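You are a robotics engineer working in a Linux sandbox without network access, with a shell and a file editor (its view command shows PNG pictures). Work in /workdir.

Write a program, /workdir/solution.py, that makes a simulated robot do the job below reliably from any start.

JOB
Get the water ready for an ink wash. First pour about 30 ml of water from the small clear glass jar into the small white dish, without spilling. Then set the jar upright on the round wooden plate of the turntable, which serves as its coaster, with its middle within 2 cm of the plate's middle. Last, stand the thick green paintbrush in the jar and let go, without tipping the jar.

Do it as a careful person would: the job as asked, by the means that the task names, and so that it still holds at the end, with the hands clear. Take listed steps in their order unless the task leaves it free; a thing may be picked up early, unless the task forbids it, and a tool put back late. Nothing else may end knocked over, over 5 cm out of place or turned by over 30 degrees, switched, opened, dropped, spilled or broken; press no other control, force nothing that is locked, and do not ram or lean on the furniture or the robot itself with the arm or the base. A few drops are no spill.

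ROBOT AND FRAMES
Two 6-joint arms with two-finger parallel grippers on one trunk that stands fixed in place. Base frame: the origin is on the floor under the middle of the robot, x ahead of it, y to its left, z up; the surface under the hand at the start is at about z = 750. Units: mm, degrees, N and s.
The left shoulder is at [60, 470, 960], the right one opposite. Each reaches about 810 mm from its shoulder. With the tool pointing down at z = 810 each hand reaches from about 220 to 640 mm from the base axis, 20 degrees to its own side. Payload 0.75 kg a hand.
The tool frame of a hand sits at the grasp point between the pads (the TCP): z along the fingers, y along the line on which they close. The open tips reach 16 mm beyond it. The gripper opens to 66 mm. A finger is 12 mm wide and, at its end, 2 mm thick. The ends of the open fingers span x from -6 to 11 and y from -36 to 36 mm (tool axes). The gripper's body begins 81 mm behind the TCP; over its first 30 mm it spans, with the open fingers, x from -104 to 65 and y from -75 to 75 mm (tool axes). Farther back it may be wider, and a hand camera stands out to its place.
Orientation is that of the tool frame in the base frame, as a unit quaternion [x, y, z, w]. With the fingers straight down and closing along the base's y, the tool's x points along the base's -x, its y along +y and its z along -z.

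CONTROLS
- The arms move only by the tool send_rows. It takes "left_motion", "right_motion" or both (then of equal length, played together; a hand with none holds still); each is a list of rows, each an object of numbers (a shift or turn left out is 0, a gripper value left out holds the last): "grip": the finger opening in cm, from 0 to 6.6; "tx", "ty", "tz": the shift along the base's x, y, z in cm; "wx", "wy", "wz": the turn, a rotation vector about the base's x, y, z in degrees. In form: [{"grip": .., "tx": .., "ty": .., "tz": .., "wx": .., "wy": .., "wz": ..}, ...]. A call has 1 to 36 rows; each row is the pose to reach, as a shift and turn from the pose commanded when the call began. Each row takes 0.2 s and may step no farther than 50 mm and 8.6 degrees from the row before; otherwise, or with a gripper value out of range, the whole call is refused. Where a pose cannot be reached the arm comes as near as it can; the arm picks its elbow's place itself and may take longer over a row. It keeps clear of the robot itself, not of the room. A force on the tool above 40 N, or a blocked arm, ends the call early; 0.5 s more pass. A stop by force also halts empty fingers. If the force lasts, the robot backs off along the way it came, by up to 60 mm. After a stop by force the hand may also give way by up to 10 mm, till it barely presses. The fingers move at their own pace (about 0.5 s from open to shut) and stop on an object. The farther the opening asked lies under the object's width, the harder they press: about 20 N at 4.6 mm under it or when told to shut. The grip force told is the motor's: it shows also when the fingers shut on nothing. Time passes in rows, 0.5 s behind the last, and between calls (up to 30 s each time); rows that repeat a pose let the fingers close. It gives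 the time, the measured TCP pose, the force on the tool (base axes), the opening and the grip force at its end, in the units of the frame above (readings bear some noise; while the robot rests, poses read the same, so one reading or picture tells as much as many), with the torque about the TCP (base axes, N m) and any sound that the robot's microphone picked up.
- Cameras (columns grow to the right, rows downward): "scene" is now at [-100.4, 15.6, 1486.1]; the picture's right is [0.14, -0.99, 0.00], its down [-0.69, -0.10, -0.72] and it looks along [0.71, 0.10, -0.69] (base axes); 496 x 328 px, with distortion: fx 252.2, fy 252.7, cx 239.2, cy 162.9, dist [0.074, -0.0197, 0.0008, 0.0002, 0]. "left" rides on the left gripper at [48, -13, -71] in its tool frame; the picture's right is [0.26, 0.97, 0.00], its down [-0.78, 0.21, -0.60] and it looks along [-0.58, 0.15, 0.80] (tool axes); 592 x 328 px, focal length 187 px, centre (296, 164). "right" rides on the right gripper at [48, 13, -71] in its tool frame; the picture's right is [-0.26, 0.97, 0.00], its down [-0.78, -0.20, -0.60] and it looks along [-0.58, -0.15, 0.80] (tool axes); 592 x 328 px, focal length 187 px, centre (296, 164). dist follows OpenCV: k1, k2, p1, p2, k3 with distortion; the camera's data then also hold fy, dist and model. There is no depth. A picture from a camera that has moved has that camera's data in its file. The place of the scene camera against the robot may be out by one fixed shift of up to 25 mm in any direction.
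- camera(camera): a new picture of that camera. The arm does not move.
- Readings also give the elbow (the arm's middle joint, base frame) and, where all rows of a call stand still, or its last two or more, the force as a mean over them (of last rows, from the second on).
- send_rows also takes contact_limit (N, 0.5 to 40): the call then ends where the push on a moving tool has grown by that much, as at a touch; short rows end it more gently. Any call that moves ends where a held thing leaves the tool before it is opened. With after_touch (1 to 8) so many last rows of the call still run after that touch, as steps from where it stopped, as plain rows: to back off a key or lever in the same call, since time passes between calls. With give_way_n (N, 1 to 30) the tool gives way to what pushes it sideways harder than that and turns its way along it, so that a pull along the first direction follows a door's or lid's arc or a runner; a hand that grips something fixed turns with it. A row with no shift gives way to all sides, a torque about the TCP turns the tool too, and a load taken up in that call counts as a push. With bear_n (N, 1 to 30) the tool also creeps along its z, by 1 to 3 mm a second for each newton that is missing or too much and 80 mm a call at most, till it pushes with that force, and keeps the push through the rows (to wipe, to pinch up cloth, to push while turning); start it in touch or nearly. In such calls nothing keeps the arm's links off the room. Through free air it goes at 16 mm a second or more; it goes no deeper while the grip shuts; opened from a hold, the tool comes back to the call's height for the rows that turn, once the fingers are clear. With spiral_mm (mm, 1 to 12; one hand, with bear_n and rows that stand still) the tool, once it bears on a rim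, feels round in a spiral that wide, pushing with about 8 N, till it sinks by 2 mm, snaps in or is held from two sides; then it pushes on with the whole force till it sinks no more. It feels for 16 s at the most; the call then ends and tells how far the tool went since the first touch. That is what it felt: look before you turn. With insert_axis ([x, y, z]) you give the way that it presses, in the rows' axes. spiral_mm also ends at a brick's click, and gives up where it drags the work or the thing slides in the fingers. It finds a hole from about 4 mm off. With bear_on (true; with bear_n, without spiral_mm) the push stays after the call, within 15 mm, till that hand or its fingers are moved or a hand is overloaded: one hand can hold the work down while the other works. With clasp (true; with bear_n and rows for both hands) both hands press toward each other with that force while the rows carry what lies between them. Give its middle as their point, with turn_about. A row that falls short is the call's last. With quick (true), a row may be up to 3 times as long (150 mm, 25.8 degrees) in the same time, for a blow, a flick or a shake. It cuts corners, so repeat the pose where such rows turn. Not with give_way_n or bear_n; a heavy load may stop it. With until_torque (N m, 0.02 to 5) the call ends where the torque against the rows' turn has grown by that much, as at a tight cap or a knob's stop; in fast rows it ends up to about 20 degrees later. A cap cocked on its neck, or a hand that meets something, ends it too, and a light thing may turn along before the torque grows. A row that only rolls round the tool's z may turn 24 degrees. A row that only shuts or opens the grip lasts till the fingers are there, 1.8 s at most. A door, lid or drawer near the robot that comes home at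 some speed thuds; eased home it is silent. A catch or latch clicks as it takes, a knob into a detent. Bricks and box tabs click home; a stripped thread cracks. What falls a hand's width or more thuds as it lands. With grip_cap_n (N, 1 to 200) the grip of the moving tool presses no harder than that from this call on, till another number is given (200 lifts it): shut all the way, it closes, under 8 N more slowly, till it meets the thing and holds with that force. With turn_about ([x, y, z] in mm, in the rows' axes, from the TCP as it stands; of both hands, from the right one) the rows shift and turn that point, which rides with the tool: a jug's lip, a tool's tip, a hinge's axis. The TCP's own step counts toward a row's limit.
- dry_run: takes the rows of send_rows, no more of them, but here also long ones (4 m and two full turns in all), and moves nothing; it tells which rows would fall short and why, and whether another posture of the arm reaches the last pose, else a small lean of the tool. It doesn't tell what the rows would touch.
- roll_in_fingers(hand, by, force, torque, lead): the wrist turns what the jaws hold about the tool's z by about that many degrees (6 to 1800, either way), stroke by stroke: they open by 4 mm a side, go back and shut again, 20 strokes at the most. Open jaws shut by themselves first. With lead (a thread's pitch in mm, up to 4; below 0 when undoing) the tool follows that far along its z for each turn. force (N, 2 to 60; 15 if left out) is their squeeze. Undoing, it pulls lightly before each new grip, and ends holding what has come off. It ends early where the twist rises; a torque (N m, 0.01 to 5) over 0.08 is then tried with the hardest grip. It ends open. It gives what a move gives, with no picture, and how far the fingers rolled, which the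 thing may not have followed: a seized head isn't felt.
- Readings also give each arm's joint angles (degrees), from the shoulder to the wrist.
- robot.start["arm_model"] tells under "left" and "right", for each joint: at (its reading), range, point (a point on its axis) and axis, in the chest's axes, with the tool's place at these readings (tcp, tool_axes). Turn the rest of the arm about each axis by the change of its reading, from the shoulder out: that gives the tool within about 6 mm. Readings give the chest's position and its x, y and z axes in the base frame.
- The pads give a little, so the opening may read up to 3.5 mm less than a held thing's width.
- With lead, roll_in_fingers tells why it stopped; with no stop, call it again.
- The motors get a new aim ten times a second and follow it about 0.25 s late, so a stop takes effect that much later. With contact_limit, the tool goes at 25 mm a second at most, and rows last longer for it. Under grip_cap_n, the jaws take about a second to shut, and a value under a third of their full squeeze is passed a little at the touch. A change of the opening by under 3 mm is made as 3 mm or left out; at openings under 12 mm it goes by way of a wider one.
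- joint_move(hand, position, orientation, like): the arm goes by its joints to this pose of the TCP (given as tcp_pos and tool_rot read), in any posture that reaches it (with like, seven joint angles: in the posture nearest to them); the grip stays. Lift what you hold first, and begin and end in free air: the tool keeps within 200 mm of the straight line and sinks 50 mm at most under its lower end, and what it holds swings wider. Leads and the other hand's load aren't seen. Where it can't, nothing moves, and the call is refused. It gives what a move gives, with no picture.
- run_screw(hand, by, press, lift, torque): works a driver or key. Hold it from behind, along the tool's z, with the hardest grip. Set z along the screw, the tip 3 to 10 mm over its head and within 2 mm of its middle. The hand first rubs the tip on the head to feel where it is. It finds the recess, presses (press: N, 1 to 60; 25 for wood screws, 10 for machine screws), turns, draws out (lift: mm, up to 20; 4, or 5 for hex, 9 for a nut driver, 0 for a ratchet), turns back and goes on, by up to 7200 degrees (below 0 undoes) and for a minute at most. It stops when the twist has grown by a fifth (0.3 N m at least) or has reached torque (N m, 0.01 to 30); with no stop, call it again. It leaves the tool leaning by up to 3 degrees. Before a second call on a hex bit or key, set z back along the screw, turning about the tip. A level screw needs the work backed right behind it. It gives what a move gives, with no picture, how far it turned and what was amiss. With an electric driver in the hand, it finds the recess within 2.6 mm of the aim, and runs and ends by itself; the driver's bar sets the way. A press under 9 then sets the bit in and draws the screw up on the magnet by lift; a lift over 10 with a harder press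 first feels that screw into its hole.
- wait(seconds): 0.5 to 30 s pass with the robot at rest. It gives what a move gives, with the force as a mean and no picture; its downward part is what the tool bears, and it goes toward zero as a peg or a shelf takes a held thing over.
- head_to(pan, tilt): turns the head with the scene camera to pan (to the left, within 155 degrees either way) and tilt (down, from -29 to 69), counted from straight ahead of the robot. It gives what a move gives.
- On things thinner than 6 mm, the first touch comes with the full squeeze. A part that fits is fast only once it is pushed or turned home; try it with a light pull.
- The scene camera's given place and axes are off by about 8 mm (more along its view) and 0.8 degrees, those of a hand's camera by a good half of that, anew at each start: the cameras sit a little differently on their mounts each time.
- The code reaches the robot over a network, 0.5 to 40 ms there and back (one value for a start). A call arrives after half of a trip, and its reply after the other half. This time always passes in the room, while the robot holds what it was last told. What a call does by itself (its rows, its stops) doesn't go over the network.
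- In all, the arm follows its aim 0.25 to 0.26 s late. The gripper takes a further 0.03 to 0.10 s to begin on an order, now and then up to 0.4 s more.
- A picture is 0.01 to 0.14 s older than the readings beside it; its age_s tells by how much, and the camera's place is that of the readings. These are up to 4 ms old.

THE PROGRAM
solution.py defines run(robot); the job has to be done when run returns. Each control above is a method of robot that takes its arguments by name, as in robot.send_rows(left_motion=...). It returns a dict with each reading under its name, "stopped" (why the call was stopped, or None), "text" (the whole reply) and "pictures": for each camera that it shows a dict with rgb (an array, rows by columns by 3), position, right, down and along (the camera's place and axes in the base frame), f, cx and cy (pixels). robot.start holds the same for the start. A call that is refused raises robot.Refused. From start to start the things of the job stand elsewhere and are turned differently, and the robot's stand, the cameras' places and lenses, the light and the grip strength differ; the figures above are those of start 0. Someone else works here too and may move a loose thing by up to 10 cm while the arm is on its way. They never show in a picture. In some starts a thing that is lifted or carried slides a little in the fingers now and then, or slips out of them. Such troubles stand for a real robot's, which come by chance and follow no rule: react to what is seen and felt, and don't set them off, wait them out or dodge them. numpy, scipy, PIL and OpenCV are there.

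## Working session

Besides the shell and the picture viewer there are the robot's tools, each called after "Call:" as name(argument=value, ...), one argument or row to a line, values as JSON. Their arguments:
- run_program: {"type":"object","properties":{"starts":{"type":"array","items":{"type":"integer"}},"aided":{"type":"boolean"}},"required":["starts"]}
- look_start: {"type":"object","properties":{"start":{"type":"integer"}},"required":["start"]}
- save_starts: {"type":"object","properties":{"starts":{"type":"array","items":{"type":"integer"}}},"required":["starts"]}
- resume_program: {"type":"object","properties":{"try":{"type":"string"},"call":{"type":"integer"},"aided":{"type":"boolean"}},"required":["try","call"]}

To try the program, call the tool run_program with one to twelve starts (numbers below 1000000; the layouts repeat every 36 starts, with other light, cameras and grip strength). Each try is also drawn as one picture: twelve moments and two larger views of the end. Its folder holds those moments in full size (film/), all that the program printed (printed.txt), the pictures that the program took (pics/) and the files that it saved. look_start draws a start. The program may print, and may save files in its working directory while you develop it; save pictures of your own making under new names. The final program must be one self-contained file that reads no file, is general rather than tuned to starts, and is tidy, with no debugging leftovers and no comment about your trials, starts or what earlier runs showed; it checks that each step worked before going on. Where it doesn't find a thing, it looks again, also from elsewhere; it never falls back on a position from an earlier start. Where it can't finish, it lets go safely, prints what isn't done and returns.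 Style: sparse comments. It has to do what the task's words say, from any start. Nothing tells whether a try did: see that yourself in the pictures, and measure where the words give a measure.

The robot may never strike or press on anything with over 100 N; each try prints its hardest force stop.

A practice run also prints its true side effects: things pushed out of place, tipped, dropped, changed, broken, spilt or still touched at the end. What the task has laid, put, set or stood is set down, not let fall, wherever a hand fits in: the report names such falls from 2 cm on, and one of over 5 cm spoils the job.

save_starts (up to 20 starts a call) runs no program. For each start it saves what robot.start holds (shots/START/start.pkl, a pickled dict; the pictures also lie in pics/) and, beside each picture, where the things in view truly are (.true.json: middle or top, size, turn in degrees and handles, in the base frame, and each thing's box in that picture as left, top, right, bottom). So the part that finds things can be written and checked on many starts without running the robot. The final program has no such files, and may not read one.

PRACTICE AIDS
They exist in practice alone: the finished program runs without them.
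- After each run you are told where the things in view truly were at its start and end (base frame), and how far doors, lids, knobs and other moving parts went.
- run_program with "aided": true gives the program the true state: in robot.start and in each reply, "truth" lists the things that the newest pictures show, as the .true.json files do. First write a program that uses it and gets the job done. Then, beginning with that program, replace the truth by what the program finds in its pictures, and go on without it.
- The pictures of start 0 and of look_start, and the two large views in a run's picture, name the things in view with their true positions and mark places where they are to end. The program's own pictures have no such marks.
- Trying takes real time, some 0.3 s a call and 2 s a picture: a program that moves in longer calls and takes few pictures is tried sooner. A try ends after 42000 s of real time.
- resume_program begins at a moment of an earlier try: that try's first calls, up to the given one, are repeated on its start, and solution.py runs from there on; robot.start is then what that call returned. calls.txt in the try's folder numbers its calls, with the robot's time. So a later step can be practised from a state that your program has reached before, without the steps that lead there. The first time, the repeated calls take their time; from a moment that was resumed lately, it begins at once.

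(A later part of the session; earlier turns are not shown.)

```bash
cd /workdir && cat p/b_view.py p/c_ring.py && cat t71.py && cat p/z_spy.py
```

```text
FOCUS, CENTRE = 187.3, vec(295.5, 163.5)
# A finger's two tip corners, a point on each of its long edges and its bulging root,
# in tool axes, with y counted from its inner face.
FINGER = np.array([[8.3, 0.6, 16.8], [-1.3, 0, 15.2], [17.5, 21.7, -30], [-21, 5.4, -40],
                   [25, 32, -46], [14, 32, -52], [20, 24, -69], [34, 9, -60], [-23, 11, -107]])


def sample(image, pixels):
    places = pixels.reshape(-1, 2).astype(np.float32)
    padded = np.resize(places, (len(places) // 1024 + 1, 1024, 2))
    values = cv2.remap(image, padded, None, cv2.INTER_LINEAR, borderMode=cv2.BORDER_REPLICATE)
    return values.reshape(-1, *image.shape[2:])[:len(places)].reshape(pixels.shape[:-1] + image.shape[2:])


def peaks(scores, steps):
    """Place and height of the best score in each row."""
    best = np.clip(scores.argmax(-1), 1, len(steps) - 2)
    a, b, c = (np.take_along_axis(scores, best[..., None] + i, -1)[..., 0] for i in (-1, 0, 1))
    return steps[best] + np.clip((a - c) / 2 / np.minimum(a - 2 * b + c, -1e-9), -1, 1) * (steps[1] - steps[0]), b


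def fingers(width):
    finger = FINGER + vec(0, width / 2, 0)
    return finger, finger * vec(1, -1, 1)


class View:
    """A hand camera's picture. Its places are those that the arm's readings give them from this pose."""

    def __init__(self, arm):
        self.arm = arm
        self.rgb = arm.picture().astype(np.float32)
        self.grey = np.log(self.rgb.mean(2) + 15)
        self.blue = np.log(self.rgb[..., 2] + 15)
        self.red = np.log(self.rgb[..., 0] + 15)
        self.tint = self.blue - self.red
        self.tcp, self.tool = arm.pose()
        if arm.width() > 27 and len(arm.mounts) < 7:
            arm.mounts.append(self.find_mount())
        self.place(np.median(arm.mounts, 0))

    def place(self, mount):
        side = self.arm.side
        camera = axes(vec(-0.5765, 0.1535 * side, 0.8025), vec(0.2565 * side, 0.9665, 0))
        self.eye = self.tcp + self.tool @ (vec(48, -13 * side, -71) + mount[:3])
        self.axes = self.tool @ turn(mount[3:]) @ camera
        self.free = np.ones(self.grey.shape, np.float32)
        for finger in fingers(self.arm.width()):
            outline = np.int32(self.pixels(self.tcp + finger @ self.tool.T).round())
            for part in (outline[:4], outline[2:]):
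                cv2.fillConvexPoly(self.free, cv2.convexHull(part), 0)
        self.free = cv2.erode(self.free, np.ones((7, 7)), borderValue=0)

    def pixels(self, points):
        local = (points - self.eye) @ self.axes
        return FOCUS * local[..., :2] / np.maximum(local[..., 2:], 1) + CENTRE

    def shows(self, points):
        """Which points are in the picture and not behind a finger."""
        pixels, local = self.pixels(points), (points - self.tcp) @ self.tool
        in_front = (local[..., 0] > 12) & (np.linalg.norm(local, axis=-1) < 70)
        return in_front & (np.abs(pixels - CENTRE) < CENTRE).all(-1) | (sample(self.free, pixels) > 0.5)

    def across(self, points, along, outward):
        """Pixels of points on a line, and the line's normals there."""
        pixels = self.pixels(points)
        normals = (self.pixels(points + 0.1 * along) - pixels)[..., ::-1] * vec(1, -1)
        normals *= np.sign(np.sum(normals * (self.pixels(points + 0.1 * outward) - pixels), -1, keepdims=True))
        return pixels, normals / (np.linalg.norm(normals, axis=-1, keepdims=True) + 1e-12)

    def find_mount(self):
        """How the camera sits on the hand, from the outline of the open fingers."""
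        edges = [(f[i] + part * (f[j] - f[i]), f[j] - f[i], f[i] + f[j] - 2 * f[:4].mean(0))
                 for f in fingers(self.arm.width())
                 for i, j, parts in ((0, 1, (0.25, 0.75, 5)), (0, 2, (0.063, 0.47, 14)), (1, 3, (0.06, 0.6, 14)))
                 for part in np.linspace(*parts)]
        points, along, outward = np.transpose(edges, (1, 0, 2)) @ self.tool.T
        points = points + self.tcp
        self.place(np.zeros(6))
        normals = self.across(points, along, outward)[1]
        centre = self.eye

        def drawn(mount):
            moved = (points - centre - self.tool @ mount[:3]) @ self.tool @ turn(mount[3:]) @ self.tool.T
            return self.pixels(centre + moved)

        shifts = np.mgrid[-16:17, -12:13, -15:16:3].reshape(3, -1).T
        pixels = self.pixels(points - (shifts @ self.tool.T)[:, None])
        contrast = sample(self.grey, pixels + 2 * normals) - sample(self.grey, pixels - 2 * normals)
        mount = np.r_[shifts[np.clip(contrast, -0.5, 0.5).mean(1).argmax()], 0, 0, 0].astype(float)
        for reach in (4, 2.5):
            steps = np.arange(-reach, reach + 0.1, 0.5)
            pixels = drawn(mount)[:, None] + steps[:, None] * normals[:, None]
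            outside, inside = (sample(self.rgb.mean(2), pixels + way * normals[:, None]) for way in (1, -1))
            offsets, strength = peaks(outside - inside, steps)
            found = drawn(mount) + offsets[:, None] * normals
            mount = least_squares(lambda m: np.r_[np.sum((drawn(m) - found) * normals, 1)[strength > 8], 1.5 * m[3:]],
                                  mount, loss="soft_l1", f_scale=0.4).x
        return mount


def circles(centres, normals, radius, count):
    """Points round the circles, counterclockwise about their normals."""
    u = np.cross(normals, vec(0.6, 0.8, 0))
    u /= np.linalg.norm(u, axis=-1, keepdims=True)
    angles = np.arange(count)[:, None] * 360 / count
    spokes = cos(angles) * u[..., None, :] + sin(angles) * np.cross(normals, u)[..., None, :]
    return centres[..., None, :] + np.asarray(radius)[..., None, None] * spokes


def outline(view, points):
    """Pixels of closed curves seen from above, their outward normals and which of them show."""
    pixels = view.pixels(points)
    normals = (np.roll(pixels, -1, -2) - np.roll(pixels, 1, -2))[..., ::-1] * vec(-1, 1)
    return pixels, normals / (np.linalg.norm(normals, axis=-1, keepdims=True) + 1e-9), view.shows(points)


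def scores(view, cue, points):
    pixels, normals, shown = outline(view, points)
    total = np.sum(np.clip(cue(view, pixels, normals), -0.3, 1) * shown, -1)
    return total / np.maximum(shown.sum(-1), 0.6 * points.shape[-2])


def trace(view, cue, points, reach):
    """Find a curve near these points. Gives its misses for other points, and how many could show."""
    pixels, normals, shown = outline(view, points)
    steps = np.arange(-reach, reach + 0.1, 0.5)
    offsets, strength = peaks(cue(view, pixels[:, None] + steps[:, None] * normals[:, None], normals[:, None]), steps)
    found, good = pixels + offsets[:, None] * normals, shown & (strength > 0.5)
    return lambda others: np.sum((view.pixels(others) - found) * normals, 1)[good], max(shown.sum(), 0.6 * len(points))


def softened(misses):
    return np.sign(misses) * np.sqrt(np.log1p((misses / 0.7) ** 2))


def dark_line(view, pixels, normals):
    beside = np.minimum(sample(view.grey, pixels + 3 * normals), sample(view.grey, pixels - 3 * normals))
    return (beside - sample(view.grey, pixels)) / 0.12


def white_inside(view, pixels, normals):
    inside, outside, beyond = (sample(view.blue, pixels + step * normals) for step in (-1.5, 1.5, 6))
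    white = sample(view.tint, pixels - 3 * normals) > -0.25
    return np.minimum(inside - outside, 2 * (inside - beyond)) * white / 0.35


def light_inside(view, pixels, normals):
    return (sample(view.grey, pixels - 2 * normals) - sample(view.grey, pixels + 2 * normals)) / 0.1


def water_inside(view, pixels, normals):
    """Water is darker in red, or bluer, than what lies round it."""
    total = 0
    for image in (-view.red, view.tint):
        inner, inside, outside = (sample(image, pixels + step * normals) for step in (-5, -1.25, 1.25))
        total = total + np.maximum(np.minimum(inside - outside, 2 * (inner - outside)), 0)
    return total / 0.11


Sight = namedtuple("Sight", "centre normal seen depth wet")


class Round:
    """A kind of thing that is known by the circle at its top, and by the edge of the water in it."""

    def __init__(self, name, radius, height, cue, water_cue=None, bore=None):
        self.name, self.radius, self.height, self.cue = name, radius, height, cue
        self.water_cue, self.bore = water_cue, bore

    def water(self, centre, normal, depth, count, level):
        """The water's edge: square to the thing's axis, or else `level`."""
        middle = centre - np.multiply.outer(depth, normal)
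        points = circles(middle, normal, np.interp(depth, *self.bore), count)
        return points - level * (points - middle[..., None, :])[..., 2:] * normal / normal[2]

    def volume(self, depth):
        depths = np.linspace(depth, self.bore[0][-1], 50)
        return np.pi * np.mean(np.interp(depths, *self.bore) ** 2) * (depths[-1] - depth) / 1000

    def fit(self, view, centre, normal, expected=UP, tilt=3.0, depth=None, pinched=False):
        """Fit the rim, and with a `depth` the water too. A pinched thing has its wall at the outer pad."""
        cues = [self.cue] if depth is None else [self.cue, self.water_cue]

        def curves(x):
            normal = turn(x[3:6]) @ expected
            rim = circles(x[:3], normal, self.radius, 96)
            return [rim] + [self.water(x[:3], normal, d, 96, pinched) for d in x[6:]]

        def misses(x):
            return [miss(points) for (miss, _), points in zip(traces, curves(x))]

        def priors(x):
            inward = view.tool[:, 1] * view.arm.side
            off_pad = ((curves(x)[0] - view.tcp) @ inward).min() + view.arm.width() / 2 + 0.4 if pinched else 0
            return np.r_[x[3:6] / tilt, (x[:3] - centre) / 30, 1.5 * off_pad]

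        x = np.r_[centre, swing(expected, normal), [] if depth is None else depth]
        for reach in (5, 3, 2) if depth is None else (3, 2):
            traces = [trace(view, cue, points, reach) for cue, points in zip(cues, curves(x))]
            x = least_squares(lambda x: np.r_[softened(np.concatenate(misses(x))), priors(x)], x, max_nfev=15).x
        seen = [np.sum(np.abs(miss) < 1) / count for miss, (_, count) in zip(misses(x), traces)]
        return Sight(x[:3], turn(x[3:6]) @ expected, seen[0], *((x[6], seen[1]) if len(cues) > 1 else (None, 0)))

    def follow(self, view, centre, normal, shifts, pivot=np.zeros(3), turns=np.zeros((1, 3)), **options):
        """The best sight near this one, among these shifts and these turns about the pivot."""
        guesses = []
        for R in turn(turns):
            centres = pivot + R @ (centre - pivot) + shifts
            merit = scores(view, self.cue, circles(centres, R @ normal, self.radius, int(self.radius)))
            guesses.append((merit.max(), centres[merit.argmax()], R @ normal))
        guesses.sort(key=lambda guess: -guess[0])
        return max((self.fit(view, c, n, normal, **options) for _, c, n in guesses[:3]), key=lambda s: s.seen)

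    def gauge(self, view, sight, depths=None, turns=np.zeros((1, 3)), pinched=False):
        """The sight with the water's depth below the rim, and the axis, among these turns, that suits the water."""
        depths, guesses = np.arange(self.bore[0][0], self.bore[0][-1], 0.5) if depths is None else depths, []
        for normal in turn(turns) @ sight.normal:
            merit = scores(view, self.water_cue, self.water(sight.centre, normal, depths, 64, pinched))
            guesses.append((merit.max(), normal, depths[merit.argmax()]))
        guesses.sort(key=lambda guess: -guess[0])
        return max((self.fit(view, sight.centre, n, sight.normal, depth=d, pinched=pinched) for _, n, d in guesses[:3]),
                   key=lambda s: s.seen + s.wet)

    def find(self, view, near=None, within=None, floor=TABLE):
        """The likeliest sights of the thing standing upright on `floor`, anywhere in reach unless `within` is given."""
        top = floor + self.height
        near, within = (vec(*near[:2], top), within) if within else (vec(480, 50, top), 400)
        grid = np.arange(-within, within, 1 + max(view.eye[2] - top, 60) / 130 * (self.radius / 30) ** 0.5)
        places = near + np.stack(np.meshgrid(grid, grid, [0]), -1).reshape(-1, 3)
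        u, v = view.pixels(places).T
        reach = min(420 + self.radius, (view.eye[2] - top) / sin(25))
        places = places[(u > 0) & (u < 592) & (v > -10) & (v < 260) & (places[:, 0] < 790)
                        & (np.linalg.norm(places - view.eye, axis=1) < reach)]
        if not len(places):
            return []
        layers = [view.eye + (places - view.eye) * scale for scale in (0.88, 0.92, 0.96, 1, 1.04, 1.08, 1.13)]
        merit = np.concatenate([scores(view, self.cue, circles(layer, UP, self.radius, 32)) for layer in layers])
        centres, sights = np.concatenate(layers), []
        for _ in range(4):
            best = centres[merit.argmax()]
            merit[np.linalg.norm(view.pixels(centres) - view.pixels(best), axis=1) < 4] = -1
            sights.append(self.fit(view, best, UP))
        return [s for s in sights if s.normal[2] > cos(9) and abs(s.centre[2] - top) < 40]


JAR = Round("jar", 30, 87, dark_line, water_inside, ([14, 72], [33.7, 33.7]))
DISH = Round("dish", 44.5, 27, white_inside, water_inside, ([6, 15, 18.5, 21.3], [38.6, 33.6, 30, 24]))
PLATE = Round("plate", 108, 44, light_inside)
from sh import *
import re
S=code('a_arm','b_view','c_ring','d_brush')
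num=lambda s:[float(x) for x in re.findall(r'-?\d+\.?\d*',s.replace('float64',''))]
out=[]
for run in runs(*sys.argv[1:]):
    R={r.n:r for r in recs(run)}; cur=[]
    for k,o in notes(run):
        if '] yaw' in o: cur=[]; yaw=num(o)[1]
        if '] dish' in o: d=num(o)
        if 'jar-dish' in o:
            cur.append(d+num(o)[3:])
            if len(cur)==3:
                A=np.array(cur); r=R[int(A[0,0])]; v=view(S,r); T=np.r_[r.T['mixing dish']['centre'][:2],777]; u=S.unit(T-v.eye)
                acc=[A[i,2:5]*(A[i,1]>.4) for i in range(3)]
                e1=A[2,5:8]+acc[1]+acc[2]
                o_=S.turn(-yaw*S.UP)@v.arm.outward(T); M=np.array([o_,np.cross(S.UP,o_),S.UP])
                out.append((run[5:],M@A[2,5:8],M@e1,M@(e1+u*A[0,4]/u[2]),M@(e1+u*A[0,4]/u[2]/2),M@(A[0,5:8]+u*A[0,4]/u[2]),A[0,4]))
for i,n in enumerate(('as run','look 1 only','look 1 fixed z','half','fixed z at look 1')):
    E=np.array([o[i+1] for o in out]); print(n,len(E),'mean',E.mean(0),'sd',E.std(0),'min',E.min(0),'max',E.max(0))
for o in out:
    if o[0].startswith('038'): print(*o)

import pickle as _pickle, traceback as _tb
np.set_printoptions(precision=1,suppress=True,linewidth=200)
class Spy:
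    def __init__(s,r):
        s._r=r; s.start=dict(r.start); s.Refused=r.Refused; s.log=[('start',{},r.start)]; s.truth={}; s._t(r.start); s.tag=''; s.n=0
        if 'arm_model' not in s.start:
            s.start['arm_model']=MODEL0['arm_model']; s.start['chest position']=MODEL0['chest position']
    def _t(s,o):
        t=o.get('truth')
        if t:
            if isinstance(t,dict): t=t.get('things',t)
            for x in t:
                if x['name']=='ink brush' and x['size'][0]<12: continue
                s.truth[x['name']]=x
    def __getattr__(s,n):
        f=getattr(s._r,n)
        def g(**k):
            o=f(**k); s.n+=1; s.log.append((n,dict(k,tag=s.where(),bias=s.bias(k.get('camera'))),o)); s._t(o)
            if o.get('stopped'): print('   STOP',s.n,o['stopped'])
            ex=[x for x in o['text'].split('\n') if not x.startswith(('left','right','chest','head','time','stops so','stopped'))]
            if ex and n!='camera': print('   TXT',s.n,ex)
            return o
        return g
    def where(s):
        import sys
        f=sys._getframe(2); o=[]
        while f and f.f_code.co_name!='run':
            if f.f_code.co_name not in('picture','__init__','g','follow','move','<genexpr>','settle'): o.append(f.f_code.co_name)
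            f=f.f_back
        return '<'.join(o[:2])
    def bias(s,c):
        a=_ARMS.get(c); return a and (a.offsets.copy(),a.lift.copy())
    def note(s,k,v): s.log.append(('note',{'tag':k},v))
_ARMS={}
_ai=Arm.__init__
def _init(a,*x): _ai(a,*x); _ARMS[a.name]=a; globals()['SPY']=a.robot
Arm.__init__=_init
def say(*a):
    import sys
    t=' '.join(f'{x:.2f}' if isinstance(x,float) else str(x) for x in a)
    SPY.log.append(('note',{'tag':'say'},f'[{sum(n!="note" for n,_,_ in SPY.log)-1}] '+t))
_run=run
def run(robot):
    s=Spy(robot)
    try: _run(s)
    except Exception: _tb.print_exc(file=__import__('sys').stdout)
    finally: _pickle.dump(s.log,open('log.pkl','wb'))
```

```bash
cd /workdir && sed -n 352,362p p/e_job.py; python3 t71.py 035 037 038 2>&1 | tail -20; ls runs | tail -8; cat t52.py; cat says.py
```

```text
    def tilting(self, first, last):
        tilts = np.linspace(first, last, int(abs(last - first) / 2.5) + 2)
        aheads = np.interp(tilts, (0, 28, 48), (-75, -31, AHEAD))
        return [self.pour_pose(tilt, ahead, LOW - tilt / 15, 6) for tilt, ahead in zip(tilts, aheads)]

    def watch_dish(self, reach, least):
        """Measure jar and dish in one picture. At least so much of the dish has to show near its place."""
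        arm, dish = self.left, self.places[DISH]
        sight = DISH.follow(self.watch_jar(), dish, UP, cube(2, reach // 2), tilt=0.02)
        say('dish', sight.seen, sight.centre - dish) #dbg
as run 12 mean [-0.1  3.5 -2.6] sd [3.1 5.  1.3] min [-3.8 -1.1 -4.1] max [ 6.7 13.1 -0.7]
look 1 only 12 mean [ 0.8  5.8 -3.7] sd [3.  4.6 2.6] min [-3.6 -0.8 -8.9] max [ 6.7 14.8 -0.1]
look 1 fixed z 12 mean [-2.2  0.7  0.8] sd [3.4 3.7 2.3] min [-6.8 -4.7 -3. ] max [ 4.3 11.7  4.8]
half 12 mean [-0.7  3.3 -1.4] sd [3.1 3.8 2.1] min [-4.5 -2.8 -4.8] max [ 5.5 13.3  1.7]
fixed z at look 1 12 mean [-4.1 -0.2  1.8] sd [2.8 5.3 3.8] min [-7.9 -4.5 -0.3] max [ 0.4 16.7 14.3]
038_start81 [ 0.5  0.3 -0.7] [ 1.2  1.5 -0.5] [0.1 0.  1. ] [0.6 0.8 0.2] [ 0.3 -0.   1.1] 1.5
038_start303 [ 6.7 -0.8 -3.7] [ 6.7 -0.8 -3.7] [ 4.3 -4.7 -0.4] [ 5.5 -2.8 -2.1] [ 0.4 -2.2  1.5] 3.3
038_start313 [-3.8  0.8 -4.1] [ 0.5  8.3 -7.4] [-5.5 -0.1  0.2] [-2.5  4.1 -3.6] [-7.9 -4.5  0. ] 7.6
038_start315 [-1.5 12.4 -3.9] [-1.5 12.4 -3.9] [-6.8 -0.2  4.8] [-4.2  6.1  0.4] [-6.7  0.1 -0.3] 8.7
038_start315 [ 0.2 10.3 -2.9] [ 0.2 10.3 -2.9] [-3.7  0.   4. ] [-1.8  5.2  0.6] [-6.5 -1.7  0.6] 6.9
038_start319 [ 3.3  1.8 -1.3] [ 6.4  3.7 -1.3] [ 3.  -0.5  2.6] [4.7 1.6 0.6] [-2.2 -1.2  1.2] 3.9
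038_start323 [-0.5  1.1 -2.1] [-0.3  3.4 -2.5] [-2.2  1.2 -0.1] [-1.2  2.3 -1.3] [-2.9 -0.3  0. ] 2.4
037_start319
037_start323
038_start303
038_start313
038_start315
038_start319
038_start323
038_start81
from sh import *
import re
out=[]
for run in runs(*sys.argv[1:]):
    N=[o for k,o in notes(run) if k=='say']
    last=max([i for i,o in enumerate(N) if 'GAUGE' in o],default=None)
    if last is None: continue
    first=min(i for i,o in enumerate(N) if '] ready' in o)
    W=lambda seq:[float(o.split()[2]) for o in seq if '] water' in o and float(o.split()[3])>0.5]
    a,b=W(N[:first]),W(N[last:])
    if not b: continue
    g=float(N[last].split()[-1]); out.append((g,(np.median(b)-np.median(a))*3.57,np.median(a)))
    print(run[5:].replace('_start',':'),'%.0f/%.0f'%out[-1][:2],end='  ')
o=np.array(out); print('\n',len(o),o.mean(0),o.std(0),'diff',(o[:,1]-o[:,0]).mean(),(o[:,1]-o[:,0]).std(),np.corrcoef(o[:,0],o[:,1])[0,1])
from dev import *
import re
pat=sys.argv[1]
for run in runs(*sys.argv[2:]):
    print('==',run)
    for k,o in notes(run):
        if k=='say' and re.search(pat,o): print(o.replace('array','').replace('np.float64','').replace('  ',' ').replace('  ',' '))
```

```bash
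cd /workdir && cat t51.py; for s in 313 323 315; do grep -n STOP runs/038_start$s/printed.txt; done; python3 says.py 'leg|plate|down|put|RECOV|offset' 038_start313 038_start323 038_start315
```

```text
from dev import *
run=runs(sys.argv[1])[0]; lo,hi=int(sys.argv[2]),int(sys.argv[3])
L=pickle.load(open(run+'/log.pkl','rb')); n=-1
for k,a,o in L:
    if k=='note':
        if lo<=n<=hi and o.split('] ')[1].startswith(('down','plate','put')): print('   ',o[:150])
        continue
    n+=1
    if lo<=n<=hi and k=='send_rows':
        h='left' if 'left_motion' in a else 'right'
        t=o.get('truth') or []; t=t.get('things',t) if isinstance(t,dict) else t
        T={x['name']:x for x in t}; j=T.get('water jar',{})
        r=a[h+'_motion'][-1]
        print(n,a['tag'][:16],len(a[h+'_motion']),'cmd',np.array([r['tx'],r['ty'],r['tz']])*10,np.array([r['wx'],r['wy'],r['wz']]),'p',np.array(o[h+'_tcp_pos']),'q',np.array(o[h+'_joint angles']),'jar',j.get('centre'),j.get('tilt'),j.get('yaw'),T.get('turntable',{}).get('yaw'))
1:   STOP 51 stopped in row 2 (left hand): the force on the tool passed its limit at 40 N (the readings are from after the stop); the commanded pose is now the measured one
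1:   STOP 49 stopped in row 1 (left hand): the force on the tool passed its limit at 40 N (the readings are from after the stop); the commanded pose is now the measured one
2:   STOP 53 stopped in row 2 (left hand): the force on the tool passed its limit at 40 N (the readings are from after the stop); the commanded pose is now the measured one
1:   STOP 96 stopped in row 3 (left hand): the force on the tool passed its limit at 40 N (the readings are from after the stop); the commanded pose is now the measured one
== runs/038_start313
[3] see plate left (([ 447.2, -122.1, 765.4]), ([ 0.4, -1.6]), (0.63))
[5] see plate left (([ 469.6, -109.6, 799.2]), ([ 1.4, -4.7]), (0.8))
[26] leg [393.8 174.8 811.8] 11.00 [-1.4 1.1 0.1]
[28] leg [422.1 220.2 777. ] 11.00 [ 0.8 -0. -0.7]
[38] leg [435. 162. 837.7] 11.00 [-1.2 0.4 -1.9]
[40] leg [432.5 101. 826.8] 11.00 [ 0.3 1.2 -2.3]
[42] leg [429.4 45.6 815.8] 11.00 [-0.8 0.5 -2.4]
[44] leg [414.2 43.2 804.9] 11.00 [ 1. -1.1 -3.9]
[47] leg [424.9 -82.1 794. ] 61.00 [-0.3 -0.6 -1.5]
[48] plate 0.69 [ 9.4 1.2 -3.8] [-0.4 4.7 36.2] short 36.00
[56] down [ 1.2 -0.2 -4.3] 6.51
[56] put [[448.0, -71.0, 839.0], 0]
[70] see plate right (([446. , -96.3, 800.9]), ([0.4, 1. ]), (0.86))
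[70] offset [-20. 34.6 0. ] [-22. 29. 51.]
[84] leg [449.3 -97.8 794. ] 12.00 [-2. -3.3 -2.3]
[85] plate 0.69 [10.9 5.2 1.1] [ 2. 1.4 35.4] short 0.00
[90] down [-1. 2.7 -0.5] 5.26
[90] put [[468.0, -99.0, 839.0], 0]
[99] see plate right (([449.3, -93.2, 802. ]), ([-0.2, 0.3]), (0.99))
[99] offset [2.3 5.3 0. ] [-2. 1. 51.]
[121] down [ 6.2 2.8 -4. ] 5.72
[146] see plate right (([449.8, -88.1, 792. ]), ([0.1, 0.6]), (0.93))
[146] offset [3.2 6.5 0. ] [-2. 1. 51.]
== runs/038_start315
[3] see plate left (([ 408.5, -108.1, 770.2]), ([-0. , -0.1]), (0.68))
[5] see plate left (([420.7, -93.9, 789.8]), ([ 0.5, -2.6]), (0.79))
[26] leg [361.8 85.7 813.2] 11.00 [-0.6 1.8 -3.6]
[28] leg [390.3 57.3 777. ] 11.00 [ 0.7 0.8 -2.2]
[38] leg [379.2 63.8 845.2] 61.00 [-0.6 -0.1 1.7]
[41] leg [394.6 -77.2 794. ] 61.00 [ 0.5 -0.8 -0.1]
[42] plate 0.38 [ 1.2 -13.3 1.5] [ 9.6 5.6 25.3] short 18.00
[49] down [-2. -1.8 -9.2] 7.07
[49] put [[392.0, -81.0, 839.0], 0]
[75] leg [376.9 49.8 833.9] 61.00 [-1.1 2.5 -0.1]
[77] leg [393.9 47. 777. ] 11.00 [-2.2 -1.9 0. ]
[87] leg [393.4 52.1 831.9] 11.00 [-1.1 0.6 0. ]
[91] leg [ 404.2 -104.2 794. ] 61.00 [-0.5 -1.6 0.5]
[92] plate 0.24 [-10.4 19.1 4.4] [ 20.3 -13.6 24.1] short 6.00
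[96] down [-3.7 2.5 -3.1] 0
[96] put [[402.0, -97.0, 843.0], 2]
[110] see plate right (([ 414.2, -100. , 799.1]), ([0.8, 0.9]), (0.96))
[110] offset [-16.3 8.3 0. ] [-18. 5. 51.]
[123] leg [ 417. -102.5 794. ] 12.00 [ 0.1 -1.4 -2.1]
[124] plate 0.47 [6.6 1.4 0.3] [ 1. -0.6 35.6] short 0.00
[129] down [ 1.2 -0. 0.2] 5.29
[129] put [[420.0, -100.0, 839.0], 1]
[138] see plate right (([ 415.6, -100.8, 799.6]), ([0.1, 0.8]), (0.93))
[138] offset [2.1 3. 0. ] [ 0. 0. 51.]
[156] down [-3.5 -5.3 -7.2] 3.40
[181] see plate right (([416.4, -99.4, 793.4]), ([0.6, 0. ]), (0.87))
[181] offset [3.5 3.9 0. ] [ 0. 0. 51.]
== runs/038_start323
[3] see plate left None
[5] see plate left (([ 462.2, -100.4, 810.1]), ([-2.3, -0. ]), (0.66))
[7] see plate left (([ 462. , -101.9, 797.2]), ([-2.8, -0.5]), (0.68))
[28] leg [356. 190.3 813.7] 11.00 [-0.1 0.2 2.1]
[30] leg [338.8 234.4 777. ] 11.00 [-1.3 1.4 0.4]
[40] leg [369.3 172.5 832.7] 11.00 [ 0.3 -0. -0.3]
[42] leg [388.7 112.2 823. ] 11.00 [ 0.3 0.2 -3.6]
[44] leg [402.6 67. 813.4] 11.00 [-0.1 1. -2.6]
[50] leg [447. -68.7 794. ] 61.00 [-0. -1.2 0.7]
[51] plate 0.63 [ 16.1 -10.5 -0.8] [ 0.2 1.1 37.2] short 20.00
[57] down [-1.8 -1.2 -0.5] 6.68
[57] put [[445.0, -72.0, 839.0], 0]
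[71] see plate right (([468.6, -99.1, 793.9]), ([ 2.7, -1.5]), (0.63))
[71] offset [-17.2 33.2 0. ] [-24. 29. 51.]
[85] leg [ 462.5 -109.2 794. ] 12.00 [-0.2 -0.5 0.3]
[86] plate 0.42 [ 9.3 2.5 -1. ] [ 2.3 0.2 36.8] short 0.00
[92] down [ 0.8 0.1 -0.2] 5.38
[92] put [[469.0, -100.0, 839.0], 0]
[101] see plate right (([ 464.2, -104.4, 793.4]), ([-0.1, -0.7]), (0.77))
[101] offset [3.9 1. 0. ] [-1. 0. 51.]
[121] down [ 1.4 0.1 -1.5] 6.10
[147] see plate right (([ 463.3, -102.7, 793.9]), ([ 0.4, -0.4]), (0.72))
[147] offset [3.3 1.4 0. ] [-1. 0. 51.]
```

```bash
cd /workdir && python3 t51.py 038_start313 44 58; python3 t51.py 038_start323 44 59; python3 t51.py 038_start315 38 51;  python3 t51.py 038_start315 87 98
```

```text
44 go<carry 2 cmd [-15.5  -2.6  20.7] [-1.7 -1.4 -1.4] p [400.1  29.1 846.4] q [ 47.5  33.7   0.   87.1  23.3  36.7 -18.1] jar [424.0, 51.0, 806.0] 0 -34.0 -90.0
46 go<carry 4 cmd [ 6.   0.  60.2] [-0.7 -0.6  0.7] p [403.6  27.7 900.5] q [ 47.3  29.3   0.   83.6  20.   43.6 -13.7] jar [428.0, 49.0, 860.0] 0 -34.0 -90.0
47 go<carry 9 cmd [   3.6 -119.2  -26.6] [ 2.1  1.7 -5.2] p [411.7 -93.1 898.9] q [54.2 54.7  0.  37.  14.1 63.6 -3.6] jar [437.0, -73.0, 858.0] 0 -40.0 -90.0
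    [48] plate 0.69 [ 9.4  1.2 -3.8] [-0.4  4.7 36.2] short 36.00
49 go<touch_down 2 cmd [ 11.5   5.1 -11.8] [-0.5 -0.9  0.8] p [422.3 -90.4 889. ] q [53.4 55.2  0.  38.4 14.3 60.9 -5. ] jar [449.0, -70.0, 848.0] 1 -40.0 -90.0
50 go<touch_down 1 cmd [ 0.6 -9.2 42.8] [-3.4 -2.   0.7] p [425.1 -95.4 903.9] q [53.6 55.1  0.  36.1 13.9 61.5 -3.4] jar [452.0, -76.0, 863.0] 2 -39.0 -90.0
51 go<touch_down 2 cmd [ -6.6   5.2 -17.4] [ 1.7  1.4 -1. ] p [418.  -90.4 882.9] q [53.6 55.1  0.  39.5 14.5 60.6 -4.4] jar [444.0, -70.0, 842.0] 0 -39.0 -90.0
52 go<touch_down 3 cmd [ 7.1 -2.3 29.7] [-1.9 -1.9  0.5] p [423.6 -91.  895.1] q [53.3 55.1  0.  37.5 14.2 61.5 -4.1] jar [450.0, -71.0, 854.0] 1 -39.0 -90.0
53 touch_down<set_d 3 cmd [ -4.3   3.5 -40.1] [ 2.3  2.1 -0.3] p [422.2 -89.7 883.3] q [53.3 55.1  0.  39.5 14.5 60.  -4.9] jar [448.0, -69.0, 843.0] 1 -39.0 -90.0
54 touch_down<set_d 3 cmd [-0.1  0.1 -4. ] [ 0.  0. -0.] p [421.9 -89.3 879.6] q [53.3 55.5  0.  39.5 14.6 60.  -4.9] jar [448.0, -69.0, 839.0] 0 -39.0 -90.0
55 touch_down<set_d 3 cmd [-0.1  0.1 -4. ] [ 0.  0. -0.] p [422.8 -91.1 879.3] q [53.3 55.5  0.  39.7 14.9 59.2 -4.9] jar [448.0, -70.0, 839.0] 0 -38.0 -89.0
56 touch_down<set_d 3 cmd [-0.1  0.1 -4. ] [ 0.  0. -0.] p [422.6 -92.4 879.1] q [53.4 55.4  0.  40.1 15.2 58.4 -4.9] jar [448.0, -71.0, 839.0] 0 -38.0 -87.0
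    [56] down [ 1.2 -0.2 -4.3] 6.51
    [56] put [[448.0, -71.0, 839.0], 0]
57 release<set_down 3 cmd [0. 0. 0.] [0. 0. 0.] p [422.9 -92.  876.5] q [53.4 55.4  0.  40.6 15.2 57.9 -5.8] jar [448.0, -71.0, 839.0] 0 -38.0 -88.0
58 release<set_down 7 cmd [-2.6 35.2 87.5] [-1.5 -1.2 -0.1] p [419.8 -57.7 932.9] q [51.5 44.4  0.  50.5 15.9 60.  -7.2] jar [448.0, -71.0, 839.0] 0 -38.0 -88.0
44 go<carry 4 cmd [ 11.6 -44.2   3.3] [ 0.2 -0.2 -2.6] p [380.4  46.7 850.8] q [ 46.4  29.4   0.   94.8  31.4  35.2 -20.3] jar [398.0, 64.0, 804.0] 1 -141.0 -90.0
46 go<carry 4 cmd [ 1.5 -2.5 76.1] [-2.2 -1.7  0.2] p [380.9  44.7 904.8] q [ 46.4  24.5   0.   91.3  26.9  42.3 -14. ] jar [399.0, 61.0, 858.0] 1 -141.0 -90.0
47 go<carry 10 cmd [  37.1 -130.3  -26.2] [ 1.8  1.6 -5.4] p [420.5 -87.3 895.9] q [51.9 55.8  0.  36.3 19.6 64.6 -2. ] jar [441.0, -72.0, 848.0] 1 -145.0 -90.0
48 go<carry 1 cmd [ 0.2 -3.8 38. ] [-2.7 -1.3 -0.3] p [421.4 -91.8 914.2] q [51.8 56.1  0.  32.7 20.1 66.7 -1.7] jar [442.0, -78.0, 866.0] 0 -145.0 -90.0
49 go<carry 1 cmd [ -0.6   5.9 -17.7] [ 1.8 -0.1 -0.1] p [420.  -85.1 888. ] q [51.9 56.   0.  37.  19.2 64.5 -2.3] jar [441.0, -69.0, 840.0] 2 -145.0 -90.0
50 go<carry 2 cmd [ 1.  -5.3 34.9] [-2.8 -1.   0.1] p [420.4 -89.5 905.4] q [51.9 56.   0.  34.3 19.9 66.  -1.6] jar [441.0, -75.0, 857.0] 1 -145.0 -90.0
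    [51] plate 0.63 [ 16.1 -10.5  -0.8] [ 0.2  1.1 37.2] short 20.00
52 go<touch_down 2 cmd [  7.5   6.7 -14.6] [-0.5 -0.2  0.9] p [425.5 -84.8 887.4] q [51.2 55.6  0.  38.6 20.9 62.2 -3.2] jar [445.0, -70.0, 839.0] 1 -145.0 -90.0
53 go<touch_down 2 cmd [ 1.7 -0.5 10.8] [-0.8 -0.3  0.7] p [427.1 -83.6 889.2] q [51.1 55.1  0.  39.1 20.7 61.8 -2.6] jar [447.0, -69.0, 841.0] 0 -144.0 -91.0
54 go<touch_down 2 cmd [ 1.  -4.1 27.5] [-2.2 -1.5 -0.7] p [428.  -86.5 896.8] q [51.1 55.1  0.  38.  21.1 62.1 -3.1] jar [448.0, -73.0, 849.0] 1 -144.0 -91.0
55 touch_down<set_d 3 cmd [ -3.    4.2 -40.3] [2.5 2.  0.2] p [425.7 -85.4 887.1] q [51.1 55.1  0.  39.9 21.7 60.8 -3.7] jar [446.0, -71.0, 839.0] 0 -144.0 -91.0
56 touch_down<set_d 3 cmd [-0.   0.1 -4. ] [ 0. -0.  0.] p [425.8 -86.1 887.1] q [51.1 55.1  0.  40.  21.9 60.5 -3.8] jar [445.0, -71.0, 839.0] 0 -144.0 -90.0
57 touch_down<set_d 3 cmd [-0.   0.1 -4. ] [ 0. -0.  0.] p [425.8 -86.7 886.8] q [51.1 54.9  0.  40.6 22.1 59.8 -3.9] jar [445.0, -72.0, 839.0] 0 -143.0 -90.0
    [57] down [-1.8 -1.2 -0.5] 6.68
    [57] put [[445.0, -72.0, 839.0], 0]
58 release<set_down 3 cmd [0. 0. 0.] [0. 0. 0.] p [426.2 -86.4 886.8] q [51.1 54.8  0.  40.6 21.9 59.8 -3.8] jar [446.0, -72.0, 839.0] 0 -143.0 -90.0
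59 release<set_down 8 cmd [-0.9 36.1 87.6] [-1.6 -1.3 -0.1] p [424.7 -50.1 940.8] q [48.9 44.4  0.  49.8 22.3 62.5 -5.9] jar [446.0, -71.0, 839.0] 0 -145.0 -92.0
38 go<carry 5 cmd [-8.9 15.1  1.9] [-0.9 -0.3 14. ] p [358.7  52.6 901. ] q [ 48.4  24.5   0.   89.8  20.5  49.8 -11.1] jar [378.0, 71.0, 865.0] 3 53.0 -90.0
40 go<carry 11 cmd [  17.9 -141.   -19.3] [-1.2  0.1 -5.1] p [375.9 -85.7 893.6] q [55.7 50.7  0.  45.2 17.  64.3 -2.4] jar [397.0, -72.0, 857.0] 1 49.0 -90.0
41 go<carry 1 cmd [ 0.4 -1.7  6.3] [-0.3 -0.  -0.2] p [376.9 -88.2 899.8] q [55.7 51.4  0.  42.7 16.8 66.  -1.9] jar [398.0, -74.0, 863.0] 1 49.0 -90.0
    [42] plate 0.38 [  1.2 -13.3   1.5] [ 9.6  5.6 25.3] short 18.00
43 go<touch_down 2 cmd [-3.1 -5.2 -5.1] [ 1.3  0.2 -1. ] p [373.7 -94.  894.6] q [56.4 54.   0.  38.3 16.  68.6 -1.3] jar [395.0, -80.0, 859.0] 0 48.0 -90.0
44 touch_down<set_d 3 cmd [ -2.7   1.5 -10.6] [ 0.3  0.6 -0.3] p [372.  -93.3 886.7] q [56.4 54.1  0.  39.5 16.4 67.7 -2.2] jar [393.0, -80.0, 851.0] 0 47.0 -90.0
45 touch_down<set_d 3 cmd [-0.1  0.1 -4. ] [-0.  0. -0.] p [371.9 -94.2 884.8] q [56.4 54.3  0.  39.5 16.4 67.4 -2.3] jar [393.0, -80.0, 849.0] 0 47.0 -90.0
46 touch_down<set_d 3 cmd [-0.1  0.1 -4. ] [-0.  0. -0.] p [371.7 -92.9 878.1] q [56.4 54.3  0.  40.7 16.5 66.4 -2.6] jar [393.0, -79.0, 842.0] 0 47.0 -90.0
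47 touch_down<set_d 3 cmd [-0.1  0.1 -4. ] [-0.  0. -0.] p [371.5 -93.2 875.3] q [56.4 54.3  0.  41.3 16.6 65.8 -2.8] jar [393.0, -79.0, 839.0] 0 47.0 -90.0
48 touch_down<set_d 3 cmd [-0.1  0.1 -4. ] [-0.  0. -0.] p [371.6 -93.9 874.9] q [56.4 54.3  0.  41.5 16.8 65.4 -2.8] jar [393.0, -80.0, 839.0] 0 48.0 -90.0
49 touch_down<set_d 3 cmd [-0.1  0.1 -4. ] [-0.  0. -0.] p [371.5 -95.4 874.6] q [56.4 54.2  0.  41.9 17.2 64.6 -2.8] jar [392.0, -81.0, 839.0] 0 49.0 -88.0
    [49] down [-2.  -1.8 -9.2] 7.07
    [49] put [[392.0, -81.0, 839.0], 0]
50 release<set_down 3 cmd [0. 0. 0.] [0. 0. 0.] p [370.9 -95.3 873.4] q [56.4 54.3  0.  42.  17.3 64.5 -3.4] jar [392.0, -81.0, 839.0] 0 49.0 -88.0
51 release<set_down 7 cmd [ 7.8 32.4 89. ] [-1.6 -1.1  0.3] p [379.3 -64.9 936. ] q [54.  46.   0.  45.6 17.4 70.  -4.3] jar [392.0, -81.0, 839.0] 0 49.0 -88.0
87 go<carry 5 cmd [ 1.   3.7 -2.2] [-0.8 -0.2 12.9] p [370.5  40.3 849.2] q [ 48.3  28.9   0.   96.   30.2  32.7 -22.2] jar [392.0, 56.0, 811.0] 1 55.0 -87.0
89 go<carry 4 cmd [ 3.  -3.2 56.6] [-0.4 -1.6  0.5] p [373.4  37.3 900.2] q [ 48.8  24.1   0.   93.   23.4  38.2 -14.2] jar [395.0, 53.0, 863.0] 1 55.0 -87.0
90 go<carry 11 cmd [   8.7 -147.8  -27. ] [ 2.4  1.4 -6.6] p [ 384.9 -110.9  890.4] q [56.8 53.8  0.  41.1 15.4 59.2 -2. ] jar [407.0, -97.0, 854.0] 1 49.0 -87.0
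91 go<carry 1 cmd [-0.3 -2.7  8.7] [-0.3 -0.3 -0.4] p [ 384.1 -115.1  899.6] q [57.1 54.5  0.  38.  14.9 61.2 -1.4] jar [407.0, -102.0, 864.0] 1 48.0 -87.0
    [92] plate 0.24 [-10.4  19.1   4.4] [ 20.3 -13.6  24.1] short 6.00
93 go<touch_down 2 cmd [ -0.6   6.3 -13.8] [ 1.1  1.7 -0.3] p [ 383.2 -111.   891.5] q [56.7 54.9  0.  38.5 16.1 61.9 -2.4] jar [405.0, -97.0, 855.0] 1 48.0 -87.0
94 go<touch_down 1 cmd [ 2.3 -7.8 10. ] [-1.5 -1.7  0.5] p [ 386.7 -116.5  895.7] q [56.9 55.5  0.  36.8 15.3 61.4 -1.5] jar [409.0, -103.0, 860.0] 1 48.0 -87.0
95 go<touch_down 1 cmd [-5.6  4.6 18.4] [-0.3  0.3 -0.9] p [ 381.1 -112.1  887.1] q [57.  55.4  0.  38.2 15.7 62.  -2.1] jar [403.0, -99.0, 851.0] 1 48.0 -87.0
96 touch_down<set_d 3 cmd [ -0.9   1.7 -32.2] [1.7 1.1 0.1] p [ 380.2 -110.7  879.3] q [57.  55.4  0.  39.7 15.9 60.9 -2.5] jar [402.0, -97.0, 843.0] 2 48.0 -87.0
    [96] down [-3.7  2.5 -3.1] 0
    [96] put [[402.0, -97.0, 843.0], 2]
97 release<set_down 3 cmd [0. 0. 0.] [0. 0. 0.] p [ 380.6 -111.8  881.1] q [57.  55.3  0.  39.5 16.  60.7 -2.5] jar [402.0, -95.0, 839.0] 0 48.0 -87.0
98 release<set_down 8 cmd [-1.3 38.  69.9] [-0.4 -0.1 -0.1] p [380.4 -76.9 938.5] q [55.  44.2  0.  49.5 16.7 62.7 -4.2] jar [402.0, -95.0, 839.0] 0 48.0 -87.0
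```

```bash
cd /workdir && cat t62.py; python3 t62.py | head -50
```

```text
import json,glob,numpy as np
np.set_printoptions(precision=0,suppress=True,linewidth=200)
rows=[]
for s in range(36):
    T={}
    for f in glob.glob(f'shots/{s}/**/*.true.json',recursive=True):
        t=json.load(open(f)); t=t.get('things',t) if isinstance(t,dict) else t
        for x in t: T[x['name']]=x
    if not T: print(s,'none'); continue
    g=lambda n:np.array(T[n]['centre'][:2]) if n in T else np.full(2,np.nan)
    P,J,D,B=g('turntable plate'),g('water jar'),g('mixing dish'),g('ink brush')
    L,R=np.array([60,470]),np.array([60,-470]); n=np.linalg.norm
    print(s,'P',P,'L%.0f R%.0f'%(n(P-L),n(P-R)),'J',J,'L%.0f'%n(J-L),'D',D,'L%.0f'%n(D-L),'PD %.0f JD %.0f JP %.0f'%(n(P-D),n(J-D),n(J-P)),'B',B)
print(list(T))
0 P [470. -50.] L662 R587 J [446. 110.] L528 D [560. 257.] L543 PD 320 JD 186 JP 162 B [ 470. -200.]
1 P [ 470. -100.] L702 R552 J [373. 127.] L464 D [558. 302.] L526 PD 412 JD 255 JP 247 B [ 470. -250.]
2 P [ 470. -100.] L702 R552 J [408.  38.] L555 D [510. 286.] L486 PD 388 JD 268 JP 151 B [ 470. -250.]
3 P [420. -50.] L632 R553 J [337. 164.] L413 D [511. 272.] L493 PD 335 JD 205 JP 230 B [ 420. -200.]
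4 P [ 470. -100.] L702 R552 J [360.  80.] L492 D [578. 336.] L535 PD 449 JD 336 JP 211 B [ 470. -250.]
5 P [ 520. -100.] L732 R590 J [629. 137.] L659 D [528. 305.] L496 PD 405 JD 196 JP 261 B [ 520. -250.]
6 P [ 470. -100.] L702 R552 J [412.  49.] L549 D [366. 220.] L395 PD 336 JD 177 JP 160 B [ 470. -250.]
7 P [ 520. -100.] L732 R590 J [518.  61.] L614 D [576. 248.] L562 PD 352 JD 196 JP 161 B [ 520. -250.]
8 P [ 470. -100.] L702 R552 J [552. 129.] L599 D [495. 264.] L481 PD 365 JD 147 JP 243 B [ 470. -250.]
9 P [470. -50.] L662 R587 J [479.  96.] L562 D [536. 228.] L534 PD 286 JD 144 JP 146 B [ 470. -200.]
10 P [ 470. -150.] L743 R520 J [492.  65.] L592 D [506. 271.] L488 PD 423 JD 206 JP 216 B [ 470. -300.]
11 P [ 470. -100.] L702 R552 J [550.  73.] L631 D [398. 314.] L372 PD 420 JD 285 JP 191 B [ 470. -250.]
12 P [ 420. -100.] L674 R516 J [467.  70.] L571 D [372. 345.] L336 PD 448 JD 291 JP 176 B [ 420. -250.]
13 P [ 470. -100.] L702 R552 J [577. 110.] L630 D [401. 268.] L396 PD 374 JD 237 JP 236 B [ 470. -250.]
14 P [420. -50.] L632 R553 J [411. 146.] L478 D [359. 347.] L323 PD 402 JD 208 JP 196 B [ 420. -200.]
15 P [ 470. -150.] L743 R520 J [402.  96.] L507 D [547. 302.] L515 PD 459 JD 252 JP 255 B [ 470. -300.]
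16 P [ 470. -100.] L702 R552 J [559.  96.] L624 D [423. 292.] L404 PD 395 JD 239 JP 215 B [ 470. -250.]
17 P [470. -50.] L662 R587 J [377. 104.] L484 D [487. 263.] L475 PD 313 JD 193 JP 180 B [ 470. -200.]
18 P [520. -50.] L694 R623 J [519. 156.] L556 D [534. 320.] L497 PD 370 JD 165 JP 206 B [ 520. -200.]
19 P [520. -50.] L694 R623 J [582. 249.] L567 D [545. 396.] L491 PD 447 JD 152 JP 305 B [ 520. -200.]
20 P [ 470. -150.] L743 R520 J [488.  59.] L593 D [525. 208.] L534 PD 362 JD 154 JP 210 B [ 470. -300.]
21 P [ 470. -100.] L702 R552 J [551.  87.] L623 D [551. 234.] L545 PD 344 JD 147 JP 204 B [ 470. -250.]
22 P [ 470. -150.] L743 R520 J [444. 154.] L497 D [455. 290.] L434 PD 440 JD 136 JP 305 B [ 470. -300.]
23 P [ 520. -100.] L732 R590 J [496. 102.] L571 D [550. 289.] L522 PD 390 JD 195 JP 203 B [ 520. -250.]
24 P [ 470. -100.] L702 R552 J [527. 107.] L591 D [477. 230.] L481 PD 330 JD 133 JP 215 B [ 470. -250.]
25 P [ 470. -100.] L702 R552 J [376. 141.] L456 D [471. 328.] L435 PD 428 JD 210 JP 259 B [ 470. -250.]
26 P [470. -50.] L662 R587 J [573. 146.] L607 D [371. 346.] L335 PD 408 JD 284 JP 221 B [ 470. -200.]
27 P [ 420. -100.] L674 R516 J [338. 121.] L446 D [494.  99.] L571 PD 212 JD 158 JP 236 B [ 420. -250.]
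28 P [ 520. -100.] L732 R590 J [429. 172.] L474 D [583. 265.] L562 PD 370 JD 180 JP 287 B [ 520. -250.]
29 P [520. -50.] L694 R623 J [570.  94.] L634 D [542. 245.] L532 PD 296 JD 154 JP 152 B [ 520. -200.]
30 P [ 470. -100.] L702 R552 J [435.  83.] L539 D [460. 202.] L481 PD 302 JD 122 JP 186 B [ 470. -250.]
31 P [420. -50.] L632 R553 J [470. 159.] L515 D [379. 284.] L369 PD 337 JD 155 JP 215 B [ 420. -200.]
32 P [ 470. -150.] L743 R520 J [436.  77.] L544 D [574. 304.] L540 PD 466 JD 266 JP 230 B [ 470. -300.]
33 P [ 420. -150.] L717 R482 J [322. 125.] L433 D [431. 242.] L435 PD 392 JD 160 JP 292 B [ 420. -300.]
34 P [ 420. -150.] L717 R482 J [375.  97.] L488 D [509. 245.] L502 PD 405 JD 200 JP 251 B [ 420. -300.]
35 P [ 470. -100.] L702 R552 J [374. 143.] L453 D [388. 323.] L359 PD 431 JD 181 JP 261 B [ 470. -250.]
['water jar', 'mixing dish', 'turntable', 'ink brush', 'turntable plate']
```

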